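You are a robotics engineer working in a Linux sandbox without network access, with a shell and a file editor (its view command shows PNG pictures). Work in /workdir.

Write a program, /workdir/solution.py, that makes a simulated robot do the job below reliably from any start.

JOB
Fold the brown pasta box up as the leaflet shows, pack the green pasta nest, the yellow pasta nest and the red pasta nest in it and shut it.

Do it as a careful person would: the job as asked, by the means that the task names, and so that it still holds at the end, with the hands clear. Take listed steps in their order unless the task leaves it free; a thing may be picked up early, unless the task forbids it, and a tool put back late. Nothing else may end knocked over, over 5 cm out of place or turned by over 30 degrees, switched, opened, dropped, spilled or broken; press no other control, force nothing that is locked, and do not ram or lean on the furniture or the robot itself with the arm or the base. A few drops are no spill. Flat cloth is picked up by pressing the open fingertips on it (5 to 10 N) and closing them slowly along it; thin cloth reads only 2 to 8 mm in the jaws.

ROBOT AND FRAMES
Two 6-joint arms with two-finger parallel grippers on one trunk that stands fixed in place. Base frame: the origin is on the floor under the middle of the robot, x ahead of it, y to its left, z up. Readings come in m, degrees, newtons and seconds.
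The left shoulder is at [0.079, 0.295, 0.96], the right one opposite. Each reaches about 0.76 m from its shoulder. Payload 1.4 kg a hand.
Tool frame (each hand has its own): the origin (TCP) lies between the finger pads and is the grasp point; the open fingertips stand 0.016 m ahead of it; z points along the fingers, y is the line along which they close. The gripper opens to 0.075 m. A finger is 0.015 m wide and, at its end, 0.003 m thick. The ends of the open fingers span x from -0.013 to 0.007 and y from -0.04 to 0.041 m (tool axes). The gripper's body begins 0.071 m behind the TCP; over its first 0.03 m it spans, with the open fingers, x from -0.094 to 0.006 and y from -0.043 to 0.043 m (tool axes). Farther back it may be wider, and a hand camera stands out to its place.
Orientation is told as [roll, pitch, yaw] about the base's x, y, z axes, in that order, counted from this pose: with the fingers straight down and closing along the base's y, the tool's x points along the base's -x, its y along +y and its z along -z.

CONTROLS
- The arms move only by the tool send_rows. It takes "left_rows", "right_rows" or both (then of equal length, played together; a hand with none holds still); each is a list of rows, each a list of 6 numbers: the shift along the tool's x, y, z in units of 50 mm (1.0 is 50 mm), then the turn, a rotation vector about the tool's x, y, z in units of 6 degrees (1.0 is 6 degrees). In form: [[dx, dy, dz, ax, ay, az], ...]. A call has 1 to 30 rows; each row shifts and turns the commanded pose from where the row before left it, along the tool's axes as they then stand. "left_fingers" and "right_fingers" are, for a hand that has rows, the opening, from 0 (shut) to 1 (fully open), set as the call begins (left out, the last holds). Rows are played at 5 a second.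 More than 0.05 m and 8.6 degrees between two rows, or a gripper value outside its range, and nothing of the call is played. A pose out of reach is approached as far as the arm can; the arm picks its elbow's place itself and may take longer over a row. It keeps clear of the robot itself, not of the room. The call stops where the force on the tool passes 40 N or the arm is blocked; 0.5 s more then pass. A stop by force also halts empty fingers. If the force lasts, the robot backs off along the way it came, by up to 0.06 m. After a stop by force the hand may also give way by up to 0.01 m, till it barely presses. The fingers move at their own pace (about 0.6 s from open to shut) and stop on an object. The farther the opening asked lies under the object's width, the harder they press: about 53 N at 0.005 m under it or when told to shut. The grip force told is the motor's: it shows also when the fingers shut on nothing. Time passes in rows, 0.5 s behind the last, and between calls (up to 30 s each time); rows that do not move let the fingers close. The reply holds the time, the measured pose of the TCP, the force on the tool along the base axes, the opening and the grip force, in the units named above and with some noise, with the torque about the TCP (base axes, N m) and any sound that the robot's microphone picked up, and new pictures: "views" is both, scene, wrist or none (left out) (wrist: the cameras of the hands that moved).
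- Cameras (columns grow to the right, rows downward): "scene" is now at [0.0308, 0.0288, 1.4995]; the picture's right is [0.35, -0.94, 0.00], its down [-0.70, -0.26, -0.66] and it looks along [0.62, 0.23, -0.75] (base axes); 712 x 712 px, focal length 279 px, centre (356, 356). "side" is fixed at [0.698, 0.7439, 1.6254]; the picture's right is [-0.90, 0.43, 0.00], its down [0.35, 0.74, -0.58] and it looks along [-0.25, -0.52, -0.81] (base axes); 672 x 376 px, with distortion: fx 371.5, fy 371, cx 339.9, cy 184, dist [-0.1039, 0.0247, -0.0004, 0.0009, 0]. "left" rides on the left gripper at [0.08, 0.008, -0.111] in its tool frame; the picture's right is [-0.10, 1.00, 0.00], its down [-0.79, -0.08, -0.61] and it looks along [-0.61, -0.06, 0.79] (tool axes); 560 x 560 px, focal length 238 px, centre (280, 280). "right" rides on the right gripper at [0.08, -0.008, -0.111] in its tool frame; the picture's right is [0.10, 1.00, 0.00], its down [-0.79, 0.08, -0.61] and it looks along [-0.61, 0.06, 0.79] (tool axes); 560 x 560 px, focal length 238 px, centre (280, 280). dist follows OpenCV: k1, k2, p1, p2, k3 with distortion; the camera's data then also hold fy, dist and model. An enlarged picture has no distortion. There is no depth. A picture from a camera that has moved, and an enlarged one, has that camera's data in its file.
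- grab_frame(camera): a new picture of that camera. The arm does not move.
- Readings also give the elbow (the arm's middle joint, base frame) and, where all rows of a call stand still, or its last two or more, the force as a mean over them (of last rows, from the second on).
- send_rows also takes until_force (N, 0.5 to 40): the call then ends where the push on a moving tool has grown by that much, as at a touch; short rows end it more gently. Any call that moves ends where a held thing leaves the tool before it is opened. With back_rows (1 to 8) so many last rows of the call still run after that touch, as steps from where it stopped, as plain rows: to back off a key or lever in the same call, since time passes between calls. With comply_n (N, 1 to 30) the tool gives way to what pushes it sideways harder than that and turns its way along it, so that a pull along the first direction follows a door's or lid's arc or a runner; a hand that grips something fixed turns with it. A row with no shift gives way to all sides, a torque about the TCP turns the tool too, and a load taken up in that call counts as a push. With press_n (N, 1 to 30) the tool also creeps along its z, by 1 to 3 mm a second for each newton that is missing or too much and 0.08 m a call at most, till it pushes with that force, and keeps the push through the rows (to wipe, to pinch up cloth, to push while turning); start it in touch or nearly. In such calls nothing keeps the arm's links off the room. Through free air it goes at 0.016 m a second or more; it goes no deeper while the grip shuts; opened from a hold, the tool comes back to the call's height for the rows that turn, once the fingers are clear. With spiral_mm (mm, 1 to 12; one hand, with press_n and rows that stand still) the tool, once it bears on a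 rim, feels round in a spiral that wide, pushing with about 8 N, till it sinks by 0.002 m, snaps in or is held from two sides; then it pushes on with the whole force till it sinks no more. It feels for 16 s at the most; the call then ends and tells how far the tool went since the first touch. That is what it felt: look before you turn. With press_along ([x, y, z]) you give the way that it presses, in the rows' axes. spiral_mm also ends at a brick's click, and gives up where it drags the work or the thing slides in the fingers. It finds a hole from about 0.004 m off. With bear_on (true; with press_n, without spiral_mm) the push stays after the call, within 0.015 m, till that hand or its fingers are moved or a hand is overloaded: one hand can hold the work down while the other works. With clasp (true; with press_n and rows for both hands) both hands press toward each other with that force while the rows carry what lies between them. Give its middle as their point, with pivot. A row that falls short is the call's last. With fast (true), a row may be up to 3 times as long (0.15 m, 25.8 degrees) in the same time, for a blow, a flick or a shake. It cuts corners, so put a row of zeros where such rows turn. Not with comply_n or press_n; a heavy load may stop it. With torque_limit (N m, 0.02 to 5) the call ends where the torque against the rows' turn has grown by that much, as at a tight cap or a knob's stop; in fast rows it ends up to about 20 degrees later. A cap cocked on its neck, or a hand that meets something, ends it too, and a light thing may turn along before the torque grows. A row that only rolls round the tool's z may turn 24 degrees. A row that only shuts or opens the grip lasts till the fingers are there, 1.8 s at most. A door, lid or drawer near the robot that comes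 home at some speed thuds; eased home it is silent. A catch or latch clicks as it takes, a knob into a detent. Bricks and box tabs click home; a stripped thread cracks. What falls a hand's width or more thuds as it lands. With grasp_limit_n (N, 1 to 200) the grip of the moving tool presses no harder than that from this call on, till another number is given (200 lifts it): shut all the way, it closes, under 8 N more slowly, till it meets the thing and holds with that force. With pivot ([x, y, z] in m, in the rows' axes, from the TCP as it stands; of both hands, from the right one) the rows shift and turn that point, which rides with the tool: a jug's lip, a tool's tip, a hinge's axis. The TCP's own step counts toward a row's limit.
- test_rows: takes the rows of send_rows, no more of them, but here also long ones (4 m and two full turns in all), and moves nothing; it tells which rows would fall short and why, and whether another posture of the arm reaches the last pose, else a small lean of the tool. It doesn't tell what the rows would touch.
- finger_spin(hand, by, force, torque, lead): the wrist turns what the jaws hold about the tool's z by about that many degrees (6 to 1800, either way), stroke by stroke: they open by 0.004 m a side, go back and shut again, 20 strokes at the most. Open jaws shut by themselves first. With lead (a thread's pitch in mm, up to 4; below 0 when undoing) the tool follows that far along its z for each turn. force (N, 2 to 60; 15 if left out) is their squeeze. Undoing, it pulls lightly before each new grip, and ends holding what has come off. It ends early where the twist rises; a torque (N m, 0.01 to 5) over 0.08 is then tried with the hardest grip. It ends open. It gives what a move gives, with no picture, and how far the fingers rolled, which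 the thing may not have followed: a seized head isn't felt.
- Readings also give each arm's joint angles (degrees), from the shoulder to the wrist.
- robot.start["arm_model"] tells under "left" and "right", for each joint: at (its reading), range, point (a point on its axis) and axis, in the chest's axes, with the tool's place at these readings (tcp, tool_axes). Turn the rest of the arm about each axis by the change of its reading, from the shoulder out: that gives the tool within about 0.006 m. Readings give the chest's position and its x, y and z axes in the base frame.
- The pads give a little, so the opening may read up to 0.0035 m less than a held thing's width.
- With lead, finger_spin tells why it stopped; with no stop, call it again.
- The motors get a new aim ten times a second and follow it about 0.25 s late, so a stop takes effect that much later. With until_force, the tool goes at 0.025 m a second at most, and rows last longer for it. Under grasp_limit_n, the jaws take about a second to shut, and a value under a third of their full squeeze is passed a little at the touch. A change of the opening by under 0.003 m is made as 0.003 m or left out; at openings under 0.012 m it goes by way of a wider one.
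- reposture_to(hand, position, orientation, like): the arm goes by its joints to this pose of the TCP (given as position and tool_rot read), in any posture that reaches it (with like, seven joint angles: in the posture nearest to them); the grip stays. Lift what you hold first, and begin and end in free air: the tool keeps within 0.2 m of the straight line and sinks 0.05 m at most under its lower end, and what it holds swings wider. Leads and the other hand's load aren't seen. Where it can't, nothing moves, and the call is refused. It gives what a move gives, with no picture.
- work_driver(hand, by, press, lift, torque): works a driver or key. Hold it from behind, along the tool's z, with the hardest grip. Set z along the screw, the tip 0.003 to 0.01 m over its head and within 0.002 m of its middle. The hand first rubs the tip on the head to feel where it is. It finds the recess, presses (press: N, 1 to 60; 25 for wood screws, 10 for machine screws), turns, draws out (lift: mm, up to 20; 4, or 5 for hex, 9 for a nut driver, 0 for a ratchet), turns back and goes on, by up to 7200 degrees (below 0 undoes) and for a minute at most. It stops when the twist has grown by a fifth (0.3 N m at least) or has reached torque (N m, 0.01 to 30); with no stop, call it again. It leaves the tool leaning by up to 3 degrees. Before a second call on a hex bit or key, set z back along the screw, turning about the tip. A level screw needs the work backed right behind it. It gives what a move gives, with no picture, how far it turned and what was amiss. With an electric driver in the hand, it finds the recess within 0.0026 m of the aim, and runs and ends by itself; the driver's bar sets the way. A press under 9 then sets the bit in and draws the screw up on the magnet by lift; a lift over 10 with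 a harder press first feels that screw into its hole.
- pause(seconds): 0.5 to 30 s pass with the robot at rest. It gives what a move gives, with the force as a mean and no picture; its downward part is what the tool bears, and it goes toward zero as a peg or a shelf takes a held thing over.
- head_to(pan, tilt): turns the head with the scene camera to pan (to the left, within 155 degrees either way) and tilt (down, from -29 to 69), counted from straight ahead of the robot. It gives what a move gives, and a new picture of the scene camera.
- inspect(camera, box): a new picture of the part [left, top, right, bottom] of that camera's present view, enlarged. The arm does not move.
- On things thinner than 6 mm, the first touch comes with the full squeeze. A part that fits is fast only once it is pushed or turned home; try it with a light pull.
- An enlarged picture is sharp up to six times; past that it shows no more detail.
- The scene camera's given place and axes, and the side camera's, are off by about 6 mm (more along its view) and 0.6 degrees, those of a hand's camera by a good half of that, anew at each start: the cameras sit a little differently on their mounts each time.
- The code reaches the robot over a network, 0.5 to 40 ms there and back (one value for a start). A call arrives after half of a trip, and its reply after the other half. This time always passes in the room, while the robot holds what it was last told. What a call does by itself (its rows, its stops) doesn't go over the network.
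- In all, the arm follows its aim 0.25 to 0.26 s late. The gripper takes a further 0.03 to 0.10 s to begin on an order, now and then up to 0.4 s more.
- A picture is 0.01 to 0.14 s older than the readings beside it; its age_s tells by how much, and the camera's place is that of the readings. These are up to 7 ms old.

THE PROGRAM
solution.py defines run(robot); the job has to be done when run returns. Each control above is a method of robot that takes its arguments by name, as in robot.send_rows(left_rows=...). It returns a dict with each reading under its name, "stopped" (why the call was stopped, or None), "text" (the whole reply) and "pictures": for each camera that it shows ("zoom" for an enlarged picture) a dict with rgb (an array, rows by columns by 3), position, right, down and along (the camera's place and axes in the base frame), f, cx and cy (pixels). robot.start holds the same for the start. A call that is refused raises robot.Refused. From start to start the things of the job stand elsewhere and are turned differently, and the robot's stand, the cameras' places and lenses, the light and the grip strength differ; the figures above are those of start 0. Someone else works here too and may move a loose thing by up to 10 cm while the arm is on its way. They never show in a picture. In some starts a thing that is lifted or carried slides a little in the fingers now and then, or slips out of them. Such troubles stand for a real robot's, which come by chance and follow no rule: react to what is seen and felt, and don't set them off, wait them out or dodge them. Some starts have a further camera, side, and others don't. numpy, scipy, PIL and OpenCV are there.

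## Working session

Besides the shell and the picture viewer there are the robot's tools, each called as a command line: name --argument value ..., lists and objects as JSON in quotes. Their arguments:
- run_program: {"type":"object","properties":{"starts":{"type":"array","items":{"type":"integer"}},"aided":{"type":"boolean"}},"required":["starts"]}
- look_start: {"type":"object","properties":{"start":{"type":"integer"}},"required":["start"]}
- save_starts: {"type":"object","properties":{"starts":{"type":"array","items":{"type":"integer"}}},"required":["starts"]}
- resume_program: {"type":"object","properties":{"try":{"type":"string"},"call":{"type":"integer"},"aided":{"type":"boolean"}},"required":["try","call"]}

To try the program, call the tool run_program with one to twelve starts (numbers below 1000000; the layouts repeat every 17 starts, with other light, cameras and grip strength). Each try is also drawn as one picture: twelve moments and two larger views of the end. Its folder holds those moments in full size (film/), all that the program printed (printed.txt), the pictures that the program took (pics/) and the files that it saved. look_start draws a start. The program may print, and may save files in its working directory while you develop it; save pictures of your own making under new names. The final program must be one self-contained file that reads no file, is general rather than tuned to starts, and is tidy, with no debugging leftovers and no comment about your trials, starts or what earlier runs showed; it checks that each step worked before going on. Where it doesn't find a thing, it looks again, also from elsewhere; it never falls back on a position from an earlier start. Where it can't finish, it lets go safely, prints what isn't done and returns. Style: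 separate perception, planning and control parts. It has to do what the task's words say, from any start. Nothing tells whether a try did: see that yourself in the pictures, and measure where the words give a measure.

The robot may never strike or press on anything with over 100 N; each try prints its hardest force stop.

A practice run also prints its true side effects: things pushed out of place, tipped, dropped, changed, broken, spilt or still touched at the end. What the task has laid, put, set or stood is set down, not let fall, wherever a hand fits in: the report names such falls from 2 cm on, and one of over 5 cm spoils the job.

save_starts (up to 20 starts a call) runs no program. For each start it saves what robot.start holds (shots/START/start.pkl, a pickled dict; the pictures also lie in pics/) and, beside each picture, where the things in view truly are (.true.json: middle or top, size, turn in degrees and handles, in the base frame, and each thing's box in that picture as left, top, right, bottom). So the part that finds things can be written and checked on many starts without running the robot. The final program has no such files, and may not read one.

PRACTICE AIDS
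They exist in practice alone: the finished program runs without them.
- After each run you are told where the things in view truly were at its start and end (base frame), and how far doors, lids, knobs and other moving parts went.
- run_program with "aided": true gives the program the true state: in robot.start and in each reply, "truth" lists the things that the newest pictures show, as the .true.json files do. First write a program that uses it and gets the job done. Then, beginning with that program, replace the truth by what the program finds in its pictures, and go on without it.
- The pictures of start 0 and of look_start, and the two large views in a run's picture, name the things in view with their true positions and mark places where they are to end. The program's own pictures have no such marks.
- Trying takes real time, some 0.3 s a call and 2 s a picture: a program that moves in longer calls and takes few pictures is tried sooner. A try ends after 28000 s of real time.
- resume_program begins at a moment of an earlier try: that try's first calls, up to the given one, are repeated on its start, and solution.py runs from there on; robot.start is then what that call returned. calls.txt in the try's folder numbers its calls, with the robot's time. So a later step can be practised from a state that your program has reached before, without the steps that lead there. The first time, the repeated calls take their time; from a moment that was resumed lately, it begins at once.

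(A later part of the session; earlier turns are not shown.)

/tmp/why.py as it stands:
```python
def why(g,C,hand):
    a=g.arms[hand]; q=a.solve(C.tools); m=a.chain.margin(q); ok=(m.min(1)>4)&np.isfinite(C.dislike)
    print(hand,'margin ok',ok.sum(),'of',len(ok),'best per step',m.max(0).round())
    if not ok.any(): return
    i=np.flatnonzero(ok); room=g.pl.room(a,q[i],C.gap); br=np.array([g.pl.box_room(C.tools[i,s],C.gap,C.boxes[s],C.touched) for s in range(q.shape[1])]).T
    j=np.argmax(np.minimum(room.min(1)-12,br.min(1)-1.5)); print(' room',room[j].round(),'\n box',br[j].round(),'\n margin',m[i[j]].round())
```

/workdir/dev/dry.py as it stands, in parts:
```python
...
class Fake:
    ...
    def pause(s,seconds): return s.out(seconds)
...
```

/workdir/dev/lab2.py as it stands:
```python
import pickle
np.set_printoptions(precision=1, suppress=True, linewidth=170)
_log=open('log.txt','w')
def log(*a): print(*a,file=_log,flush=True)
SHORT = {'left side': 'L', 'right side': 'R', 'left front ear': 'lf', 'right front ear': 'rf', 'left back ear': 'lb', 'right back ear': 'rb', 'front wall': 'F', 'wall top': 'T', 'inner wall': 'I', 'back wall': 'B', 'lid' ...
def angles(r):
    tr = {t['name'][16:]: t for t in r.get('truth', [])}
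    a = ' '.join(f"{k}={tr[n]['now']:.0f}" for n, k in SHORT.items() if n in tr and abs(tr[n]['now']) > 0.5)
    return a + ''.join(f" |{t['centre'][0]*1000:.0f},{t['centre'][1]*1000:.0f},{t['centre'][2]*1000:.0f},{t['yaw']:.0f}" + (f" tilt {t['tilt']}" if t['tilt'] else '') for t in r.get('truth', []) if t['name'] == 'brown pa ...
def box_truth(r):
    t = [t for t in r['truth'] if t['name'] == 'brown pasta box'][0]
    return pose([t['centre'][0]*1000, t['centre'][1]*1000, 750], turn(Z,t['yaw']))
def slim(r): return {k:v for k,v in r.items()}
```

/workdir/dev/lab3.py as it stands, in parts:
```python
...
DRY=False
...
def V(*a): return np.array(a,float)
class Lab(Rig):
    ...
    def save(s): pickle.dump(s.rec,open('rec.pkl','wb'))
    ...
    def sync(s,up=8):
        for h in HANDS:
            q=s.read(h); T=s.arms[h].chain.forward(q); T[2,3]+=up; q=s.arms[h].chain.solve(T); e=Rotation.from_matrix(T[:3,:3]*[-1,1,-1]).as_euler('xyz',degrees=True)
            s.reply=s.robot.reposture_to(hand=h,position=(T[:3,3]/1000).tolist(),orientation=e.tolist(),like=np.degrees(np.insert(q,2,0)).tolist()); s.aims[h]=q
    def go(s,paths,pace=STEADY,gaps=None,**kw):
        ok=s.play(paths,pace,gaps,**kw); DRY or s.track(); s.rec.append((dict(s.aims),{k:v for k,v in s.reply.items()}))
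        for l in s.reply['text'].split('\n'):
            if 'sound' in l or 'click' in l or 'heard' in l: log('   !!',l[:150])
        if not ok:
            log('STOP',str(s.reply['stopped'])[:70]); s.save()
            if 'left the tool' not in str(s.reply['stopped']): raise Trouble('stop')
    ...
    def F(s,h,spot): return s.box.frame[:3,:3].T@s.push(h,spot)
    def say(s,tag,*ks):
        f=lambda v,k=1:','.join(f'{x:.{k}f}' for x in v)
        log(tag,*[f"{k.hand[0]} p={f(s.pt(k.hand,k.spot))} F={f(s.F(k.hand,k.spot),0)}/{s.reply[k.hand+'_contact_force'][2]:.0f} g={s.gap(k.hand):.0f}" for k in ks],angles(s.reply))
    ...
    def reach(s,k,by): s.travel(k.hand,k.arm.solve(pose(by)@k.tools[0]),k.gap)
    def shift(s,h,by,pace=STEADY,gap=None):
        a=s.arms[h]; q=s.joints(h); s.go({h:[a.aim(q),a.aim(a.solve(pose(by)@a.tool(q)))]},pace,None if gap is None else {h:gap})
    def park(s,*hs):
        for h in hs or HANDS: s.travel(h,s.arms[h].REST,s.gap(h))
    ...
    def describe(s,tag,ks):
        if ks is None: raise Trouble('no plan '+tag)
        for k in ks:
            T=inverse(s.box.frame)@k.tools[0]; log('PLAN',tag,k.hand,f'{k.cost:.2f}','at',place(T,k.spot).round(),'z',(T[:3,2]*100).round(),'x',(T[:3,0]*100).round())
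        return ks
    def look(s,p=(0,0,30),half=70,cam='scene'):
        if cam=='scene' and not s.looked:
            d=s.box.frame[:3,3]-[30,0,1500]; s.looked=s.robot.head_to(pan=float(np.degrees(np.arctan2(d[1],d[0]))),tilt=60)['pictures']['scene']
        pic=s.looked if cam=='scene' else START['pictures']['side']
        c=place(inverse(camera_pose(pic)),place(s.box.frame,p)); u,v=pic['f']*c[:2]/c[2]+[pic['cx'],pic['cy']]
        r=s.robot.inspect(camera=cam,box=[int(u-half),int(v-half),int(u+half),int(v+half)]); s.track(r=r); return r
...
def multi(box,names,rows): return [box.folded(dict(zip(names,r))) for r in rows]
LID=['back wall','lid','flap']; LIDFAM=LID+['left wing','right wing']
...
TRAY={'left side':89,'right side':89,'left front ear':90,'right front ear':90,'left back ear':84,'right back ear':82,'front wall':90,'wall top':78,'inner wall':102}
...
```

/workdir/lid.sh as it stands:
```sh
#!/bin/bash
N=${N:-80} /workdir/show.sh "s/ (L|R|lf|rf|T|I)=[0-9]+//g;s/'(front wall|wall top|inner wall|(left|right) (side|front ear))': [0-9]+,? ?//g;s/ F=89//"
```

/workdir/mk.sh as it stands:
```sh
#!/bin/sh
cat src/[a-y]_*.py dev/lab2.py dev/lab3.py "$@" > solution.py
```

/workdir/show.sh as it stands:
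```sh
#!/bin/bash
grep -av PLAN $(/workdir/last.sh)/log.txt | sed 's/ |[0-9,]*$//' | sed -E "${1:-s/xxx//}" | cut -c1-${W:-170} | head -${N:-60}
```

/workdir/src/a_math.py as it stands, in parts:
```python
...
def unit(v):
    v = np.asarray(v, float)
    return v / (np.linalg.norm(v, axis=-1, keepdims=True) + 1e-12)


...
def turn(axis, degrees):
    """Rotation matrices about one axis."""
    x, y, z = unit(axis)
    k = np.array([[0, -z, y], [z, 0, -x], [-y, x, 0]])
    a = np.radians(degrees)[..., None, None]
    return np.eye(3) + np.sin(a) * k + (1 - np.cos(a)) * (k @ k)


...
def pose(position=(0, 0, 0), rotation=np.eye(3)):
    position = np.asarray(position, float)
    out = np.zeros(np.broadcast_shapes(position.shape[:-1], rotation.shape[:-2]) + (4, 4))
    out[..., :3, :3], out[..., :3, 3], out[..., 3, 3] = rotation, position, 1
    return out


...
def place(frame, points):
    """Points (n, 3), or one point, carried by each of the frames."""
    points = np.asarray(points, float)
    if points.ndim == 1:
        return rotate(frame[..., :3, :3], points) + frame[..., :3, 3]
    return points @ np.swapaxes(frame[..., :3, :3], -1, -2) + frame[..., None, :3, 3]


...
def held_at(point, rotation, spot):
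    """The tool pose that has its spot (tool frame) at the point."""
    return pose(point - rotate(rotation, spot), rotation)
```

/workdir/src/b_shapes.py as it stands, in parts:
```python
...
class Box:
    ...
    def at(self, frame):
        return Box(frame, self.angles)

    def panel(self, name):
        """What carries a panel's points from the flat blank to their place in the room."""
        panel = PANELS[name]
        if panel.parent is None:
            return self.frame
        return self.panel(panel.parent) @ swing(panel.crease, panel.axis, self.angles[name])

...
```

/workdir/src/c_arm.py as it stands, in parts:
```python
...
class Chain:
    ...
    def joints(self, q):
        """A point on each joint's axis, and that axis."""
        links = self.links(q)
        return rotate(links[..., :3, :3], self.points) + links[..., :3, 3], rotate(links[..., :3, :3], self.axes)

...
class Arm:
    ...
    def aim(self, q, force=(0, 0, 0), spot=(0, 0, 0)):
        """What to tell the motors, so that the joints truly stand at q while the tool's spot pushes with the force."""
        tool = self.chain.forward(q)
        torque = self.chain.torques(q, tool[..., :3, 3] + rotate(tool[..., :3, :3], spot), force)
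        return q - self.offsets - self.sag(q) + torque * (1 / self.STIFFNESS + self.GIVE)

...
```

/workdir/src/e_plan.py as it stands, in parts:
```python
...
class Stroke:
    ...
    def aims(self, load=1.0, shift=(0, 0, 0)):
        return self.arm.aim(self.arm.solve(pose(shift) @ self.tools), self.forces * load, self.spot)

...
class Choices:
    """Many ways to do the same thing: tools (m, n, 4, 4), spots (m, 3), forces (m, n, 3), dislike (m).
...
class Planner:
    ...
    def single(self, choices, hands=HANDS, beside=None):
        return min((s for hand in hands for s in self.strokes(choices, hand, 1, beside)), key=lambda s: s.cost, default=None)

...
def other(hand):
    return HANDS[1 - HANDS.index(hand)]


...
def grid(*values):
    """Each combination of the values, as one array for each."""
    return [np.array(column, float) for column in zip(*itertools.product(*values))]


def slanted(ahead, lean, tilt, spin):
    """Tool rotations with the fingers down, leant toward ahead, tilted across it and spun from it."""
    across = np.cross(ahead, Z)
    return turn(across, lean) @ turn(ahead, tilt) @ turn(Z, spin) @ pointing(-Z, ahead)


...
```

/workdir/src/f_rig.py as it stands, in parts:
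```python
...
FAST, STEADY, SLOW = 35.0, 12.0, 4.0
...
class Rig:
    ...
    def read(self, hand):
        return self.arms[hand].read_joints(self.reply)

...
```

```bash
cd /workdir
awk '$2>825 && $2<850' runs/046_start9/calls.txt | tr '\n' ';'; grep -a "^STATE" runs/046_start9/log.txt | cut -c1-20; cat >> dev/lab3.py <<'EOF'
def hooking(box,rows,gap=50):
    """rows: B, D, lean, force"""
    boxes=multi(box,LID[:2],[r[:2] for r in rows]); F=box.frame; lean=V(*[r[2] for r in rows]); spot=V(-22,0,-1.2)
    x,more,tilt,spin=grid((0,),(-8,0,8),(-12,-6,0,6,12),(-15,0,15))
    R=slanted(F[:3,1],more[:,None]+lean,tilt[:,None],spin[:,None]); tips=np.array([place(b.panel('lid'),(0,268.5,0)) for b in boxes])
    f=np.array([r[3]*unit(place(F,(0,10,0))-t) for r,t in zip(rows,tips)])
    return Choices(held_at(tips,R,spot),spot,f,gap,(more/20)**2+(tilt/15)**2+(spin/25)**2,boxes,LIDFAM)
def hook(g):
    rows=[(42,6,8,0),(54,8,10,.5),(66,10,12,1),(78,13,14,1.5),(90,18,17,2),(90,32,20,2),(90,46,23,2),(90,58,26,2),(90,70,28,2),(90,80,30,2),(90,90,30,2)]
    C=hooking(g.box,rows)
    if DRY: exec(open('/tmp/why.py').read(),globals()); why(g,C,'right'); why(g,C,'left')
    k=g.describe('hook',[g.pl.single(C)])[0]; g.park(other(k.hand)); g.reach(k,g.box.frame[:3,1]*10+10*Z)
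    for i in range(len(rows)): g.go({k.hand:k.aims()[i]},10); g.say('hook',k)
    return k
EOF
cat > dev/e21.py <<'EOF'
KN=TRAY|{'left back ear':96,'right back ear':97,'flap':102,'left wing':95,'right wing':90,'back wall':43,'lid':7}
def run(robot):
    g=Lab(robot,KN); g.box=g.box.at(pose((504,19,750),turn(Z,45))); g.sync(); g.look((0,60,30),90)
    try:
        g.park(); k=hook(g)
        for f in (8,16,24): g.go({k.hand:k.arm.aim(k.joints[-1],-f*Z,k.spot)},SLOW,rest=3); g.say('press',k)
        g.reply=robot.pause(seconds=5); g.shift(k.hand,60*Z); g.look((0,0,30),70); g.say('off',k); g.reply=robot.pause(seconds=10); g.say('off',k)
    except Trouble as e: log('TROUBLE',e)
    g.save()
EOF
./mk.sh dev/e21.py && python3 dev/dry.py rest; cat /tmp/log.txt | grep -a "TROUB\|PLAN" | cut -c1-140
```

```text
422 825.1 s send_rows;423 826.5 s send_rows;424 831.0 s pause;425 833.7 s send_rows;426 835.0 s send_rows;427 835.1 s inspect;428 836.4 s send_rows;429 836.4 s inspect;430 837.3 s send_rows;431 839.2 s send_rows;432 841.0 s send_rows;433 842.7 s send_rows;434 844.8 s send_rows;435 846.2 s send_rows;436 848.3 s send_rows;437 849.4 s send_rows;STATE 809.1 {'front 
STATE 836.4 {'front 
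last:
right margin ok 0 of 45 best per step [ 19.  17.  12.  -7. -16. -14.  -3.   8.  16.  22.  22.]
left margin ok 0 of 45 best per step [ 35.  23.  10. -17. -10.  35.  39.  42.  44.  35.  37.]
dry t 4.4Traceback (most recent call last):
  File "/workdir/dev/dry.py", line 24, in <module>
    try: run(f)
         ~~~^^^
  File "solution.py", line 1063, in run
  File "solution.py", line 1056, in hook
  File "solution.py", line 844, in describe
AttributeError: 'NoneType' object has no attribute 'tools'
```

```bash
cd /workdir && python3 - <<'EOF'
s=open('dev/lab3.py').read()
old=s[s.index("def hooking("):s.index("    if DRY: exec(open('/tmp/why.py')")]
new='''def hooking(box,rows,gap=0):
    """rows: B, D, steepness, force"""
    boxes=multi(box,LID[:2],[r[:2] for r in rows]); F=box.frame; steep=V(*[r[2] for r in rows]); spot=V(-22,0,-1.2)
    sign,more,tilt,spin=grid((1,-1),(-10,0,10,20),range(-36,37,12),(-20,0,20)); nu=more[:,None]+steep
    R=slanted(F[:3,1],np.where(sign[:,None]>0,nu-47,nu-133),tilt[:,None],spin[:,None]+90*(1-sign[:,None])); tips=np.array([place(b.panel('lid'),(0,268.5,0)) for b in boxes])
    f=np.array([r[3]*unit(place(F,(0,10,0))-t) for r,t in zip(rows,tips)])
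    return Choices(held_at(tips,R,spot),spot,f,gap,(more/20)**2+(tilt/50)**2+(spin/35)**2,boxes,LIDFAM)
def hook(g):
    rows=[(42,6,55,0),(54,8,57,.5),(66,10,60,1),(78,13,63,1.5),(90,18,66,2),(90,32,69,2),(90,46,72,2),(90,58,76,2),(90,70,81,2),(90,80,87,2),(90,90,94,2)]
    C=hooking(g.box,rows)
'''
s=s.replace(old,new)
open('dev/lab3.py','w').write(s)
EOF
./mk.sh dev/e21.py && python3 dev/dry.py rest; cat /tmp/log.txt | grep -a "TROUB\|PLAN" | cut -c1-140
```

```text
last:
right margin ok 11 of 168 best per step [39. 42. 45. 49. 53. 55. 54. 52. 49. 46. 42.]
 room [56. 78. 80. 80. 77. 74. 69. 64. 57. 47. 22.] 
 box [ 6. 11. 12. 12. 12. 13. 13. 12. 11. 11. -2.] 
 margin [39. 42. 45. 49. 53. 55. 54. 52. 49. 46. 42.]
left margin ok 0 of 168 best per step [45. 33. 20.  3. 28. 33. 39. 42. 40. 26.  3.]
dry t 4.4Traceback (most recent call last):
  File "/workdir/dev/dry.py", line 24, in <module>
    try: run(f)
         ~~~^^^
  File "solution.py", line 1063, in run
  File "solution.py", line 1056, in hook
  File "solution.py", line 844, in describe
AttributeError: 'NoneType' object has no attribute 'tools'
```

```bash
cd /workdir && sed -i 's/(90,80,87,2),(90,90,94,2)\]/(90,78,85,2),(90,85,88,2)]/' dev/lab3.py && ./mk.sh dev/e21.py && python3 dev/dry.py rest; cat /tmp/log.txt | grep -a "TROUB\|PLAN" | cut -c1-140
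```

```text
last: off r p=-29.8,-75.2,67.5 F=-0,-0,0/0 g=0 |392,69,751,45
right margin ok 12 of 168 best per step [39. 42. 45. 49. 53. 55. 54. 52. 49. 47. 45.]
 room [67. 70. 71. 71. 67. 63. 57. 51. 41. 34. 27.] 
 box [12. 12. 12. 13. 13. 13. 14. 14. 13. 13. 11.] 
 margin [18. 21. 25. 30. 33. 32. 31. 28. 23. 18. 13.]
left margin ok 0 of 168 best per step [45. 33. 20.  3. 28. 33. 39. 42. 40. 34. 23.]
dry t 47.7
PLAN hook right 0.57 at [  0. 210. 140.] z [ 41.  -3. -91.] x [  0. 100.  -3.]
```

resume_program --try "runs/046_start9" --call 428 --aided true

```text
start 9: the program ran to its end; ended at 892 s after 26 calls; force stops 0; side effects: none; picture: runs/047_start9/film.png
truly, at the start (base frame, m): brown pasta box middle [0.392, 0.069, 0.751], turned 45.0 degrees; green pasta nest middle [0.655, -0.325, 0.771], turned 47.0 degrees; brown pasta box inside top [0.391, 0.07, 0.753], turned 45.0 degrees; yellow pasta nest middle [0.589, -0.264, 0.771], turned 97.0 degrees; red pasta nest middle [0.523, -0.202, 0.771], turned 147.0 degrees; brown pasta box left back ear middle [0.24, 0.058, 0.751], turned to 0.0 degrees (shut 90.0, open 0.0); brown pasta box left side middle [0.31, -0.013, 0.751], turned to 0.0 degrees (shut 90.0, open 0.0); brown pasta box back wall middle [0.321, 0.14, 0.751], turned to -0.0 degrees (shut 90.0, open 0.0); brown pasta box left lid wing middle [0.177, 0.135, 0.751], turned to 0.0 degrees (shut 90.0, open 0.0); brown pasta box lid middle [0.253, 0.208, 0.751], turned to 0.0 degrees (shut 90.0, open 0.0); brown pasta box left front ear middle [0.383, -0.085, 0.751], turned to -0.0 degrees (shut 90.0, open 0.0); brown pasta box front wall middle [0.464, -0.002, 0.751], turned to -0.0 degrees (shut 90.0, open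 0.0); pasta board middle [0.589, -0.264, 0.754], turned 47.0 degrees; brown pasta box right back ear middle [0.403, 0.221, 0.751], turned to 0.0 degrees (shut 90.0, open 0.0); brown pasta box wall top middle [0.483, -0.022, 0.751], turned to -0.0 degrees (shut 90.0, open 0.0); brown pasta box lid flap middle [0.189, 0.272, 0.751], turned to 0.0 degrees (shut 90.0, open 0.0)
truly, at the end (base frame, m): brown pasta box middle [0.522, 0.001, 0.751], turned 45.0 degrees; green pasta nest middle [0.655, -0.325, 0.771], turned 47.0 degrees; brown pasta box inside top [0.521, 0.002, 0.753], turned 45.0 degrees; yellow pasta nest middle [0.589, -0.264, 0.771], turned 97.0 degrees; red pasta nest middle [0.523, -0.202, 0.771], turned 147.0 degrees; brown pasta box wall top middle [0.574, -0.051, 0.799], turned to 91.8 degrees (shut 90.0, open 0.0); brown pasta box inner wall middle [0.571, -0.048, 0.776], turned to 87.4 degrees (shut 90.0, open 0.0); brown pasta box front wall middle [0.576, -0.053, 0.776], turned to 89.4 degrees (shut 90.0, open 0.0); brown pasta box left side middle [0.457, -0.064, 0.776], turned to 89.5 degrees (shut 90.0, open 0.0); brown pasta box right side middle [0.587, 0.066, 0.776], turned to 89.5 degrees (shut 90.0, open 0.0); brown pasta box left back ear middle [0.426, 0.005, 0.776], turned to 95.8 degrees (shut 90.0, open 0.0); brown pasta box right back ear middle [0.519, 0.097, 0.776], turned to 96.6 degrees (shut 90.0, open 0.0); brown pasta box back wall middle [0.455, 0.068, 0.768], turned to 42.4 degrees (shut 90.0, open 0.0); brown pasta box lid middle [0.41, 0.114, 0.838], turned to 6.6 degrees (shut 90.0, open 0.0); brown pasta box left lid wing middle [0.358, 0.045, 0.852], turned to 94.6 degrees (shut 90.0, open 0.0); brown pasta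 box right lid wing middle [0.48, 0.167, 0.852], turned to 89.8 degrees (shut 90.0, open 0.0)
truly, parts that move: brown pasta box left back ear turns from 90 (shut) to 0 (open) degrees: 0 at the start, 0 to 95.9 on the way, 95.8 at the end; brown pasta box left side turns from 90 (shut) to 0 (open) degrees: 0 at the start, 0 to 89.5 on the way, 89.5 at the end; brown pasta box back wall turns from 90 (shut) to 0 (open) degrees: -0 at the start, -0 to 90.7 on the way, 42.4 at the end; brown pasta box left lid wing turns from 90 (shut) to 0 (open) degrees: 0 at the start, 0 to 94.6 on the way, 94.6 at the end; brown pasta box lid turns from 90 (shut) to 0 (open) degrees: 0 at the start, 0 to 20 on the way, 6.6 at the end; brown pasta box left front ear turns from 90 (shut) to 0 (open) degrees: -0 at the start, -0 to -0 on the way, -0 at the end; brown pasta box front wall turns from 90 (shut) to 0 (open) degrees: -0 at the start, -0 to 90.3 on the way, 89.4 at the end; brown pasta box right back ear turns from 90 (shut) to 0 (open) degrees: 0 at the start, 0 to 96.7 on the way, 96.6 at the end
```

```bash
cd /workdir && ./lid.sh | sed -E 's/ (lb|rb)=9[5-7]//g;s/ g=0//;s/ F=90//' | grep -v "^\(edge\|load\|down\|STATE\)" | cut -c1-110
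```

```text
hook r p=-2.4,211.4,138.0 F=1,1,0/1 B=43 D=7 P=102 lw=95 rw=90
hook r p=-0.3,181.0,162.8 F=-3,-0,3/-0 B=49 D=7 P=102 lw=95 rw=90
hook r p=-1.2,156.6,180.4 F=-2,-0,2/-2 B=44 D=7 P=102 lw=95 rw=90
hook r p=0.1,108.9,191.5 F=1,1,-0/1 B=42 D=7 P=102 lw=95 rw=90
hook r p=-1.8,55.9,184.7 F=1,1,-1/-2 B=42 D=7 P=102 lw=95 rw=90
hook r p=-0.7,26.6,171.1 F=1,1,-1/3 B=42 D=7 P=102 lw=95 rw=90
hook r p=-0.6,0.4,148.8 F=1,0,0/2 B=42 D=7 P=102 lw=95 rw=90
hook r p=-3.3,-19.0,126.6 F=2,1,-2/2 B=42 D=7 lw=95 rw=90
hook r p=-1.6,-32.2,98.9 F=2,1,-1/1 B=42 D=7 lw=95 rw=90
hook r p=-1.5,-34.8,79.8 F=-1,0,0/0 B=42 D=7 lw=95 rw=90
hook r p=-1.1,-38.4,63.7 F=-1,1,1/2 B=42 D=7 lw=95 rw=90
press r p=-7.5,-44.3,48.5 F=0,1,-2/2 B=42 D=7 lw=95 rw=90
press r p=-11.7,-45.3,38.1 F=-0,0,-6/7 B=42 D=7 lw=95 rw=90
press r p=-11.4,-45.3,38.4 F=-1,0,-15/17 B=42 D=7 lw=95 rw=90
off r p=-10.9,-45.2,98.5 F=0,-0,-0/1 B=42 D=7 lw=95 rw=90
off r p=-10.7,-45.2,99.0 F=-1,0,-0/-0 B=42 D=7 lw=95 rw=90
```

```bash
cd /workdir && ls && wc -l src/*.py dev/lab*.py
```

```text
dev
last.sh
lid.sh
log.txt
mk.sh
pics
runs
shots
show.sh
solution.py
src
start0
  118 src/a_math.py
  160 src/b_shapes.py
  138 src/c_arm.py
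  284 src/e_plan.py
   72 src/f_rig.py
   50 dev/lab.py
   13 dev/lab2.py
  273 dev/lab3.py
 1108 total
```

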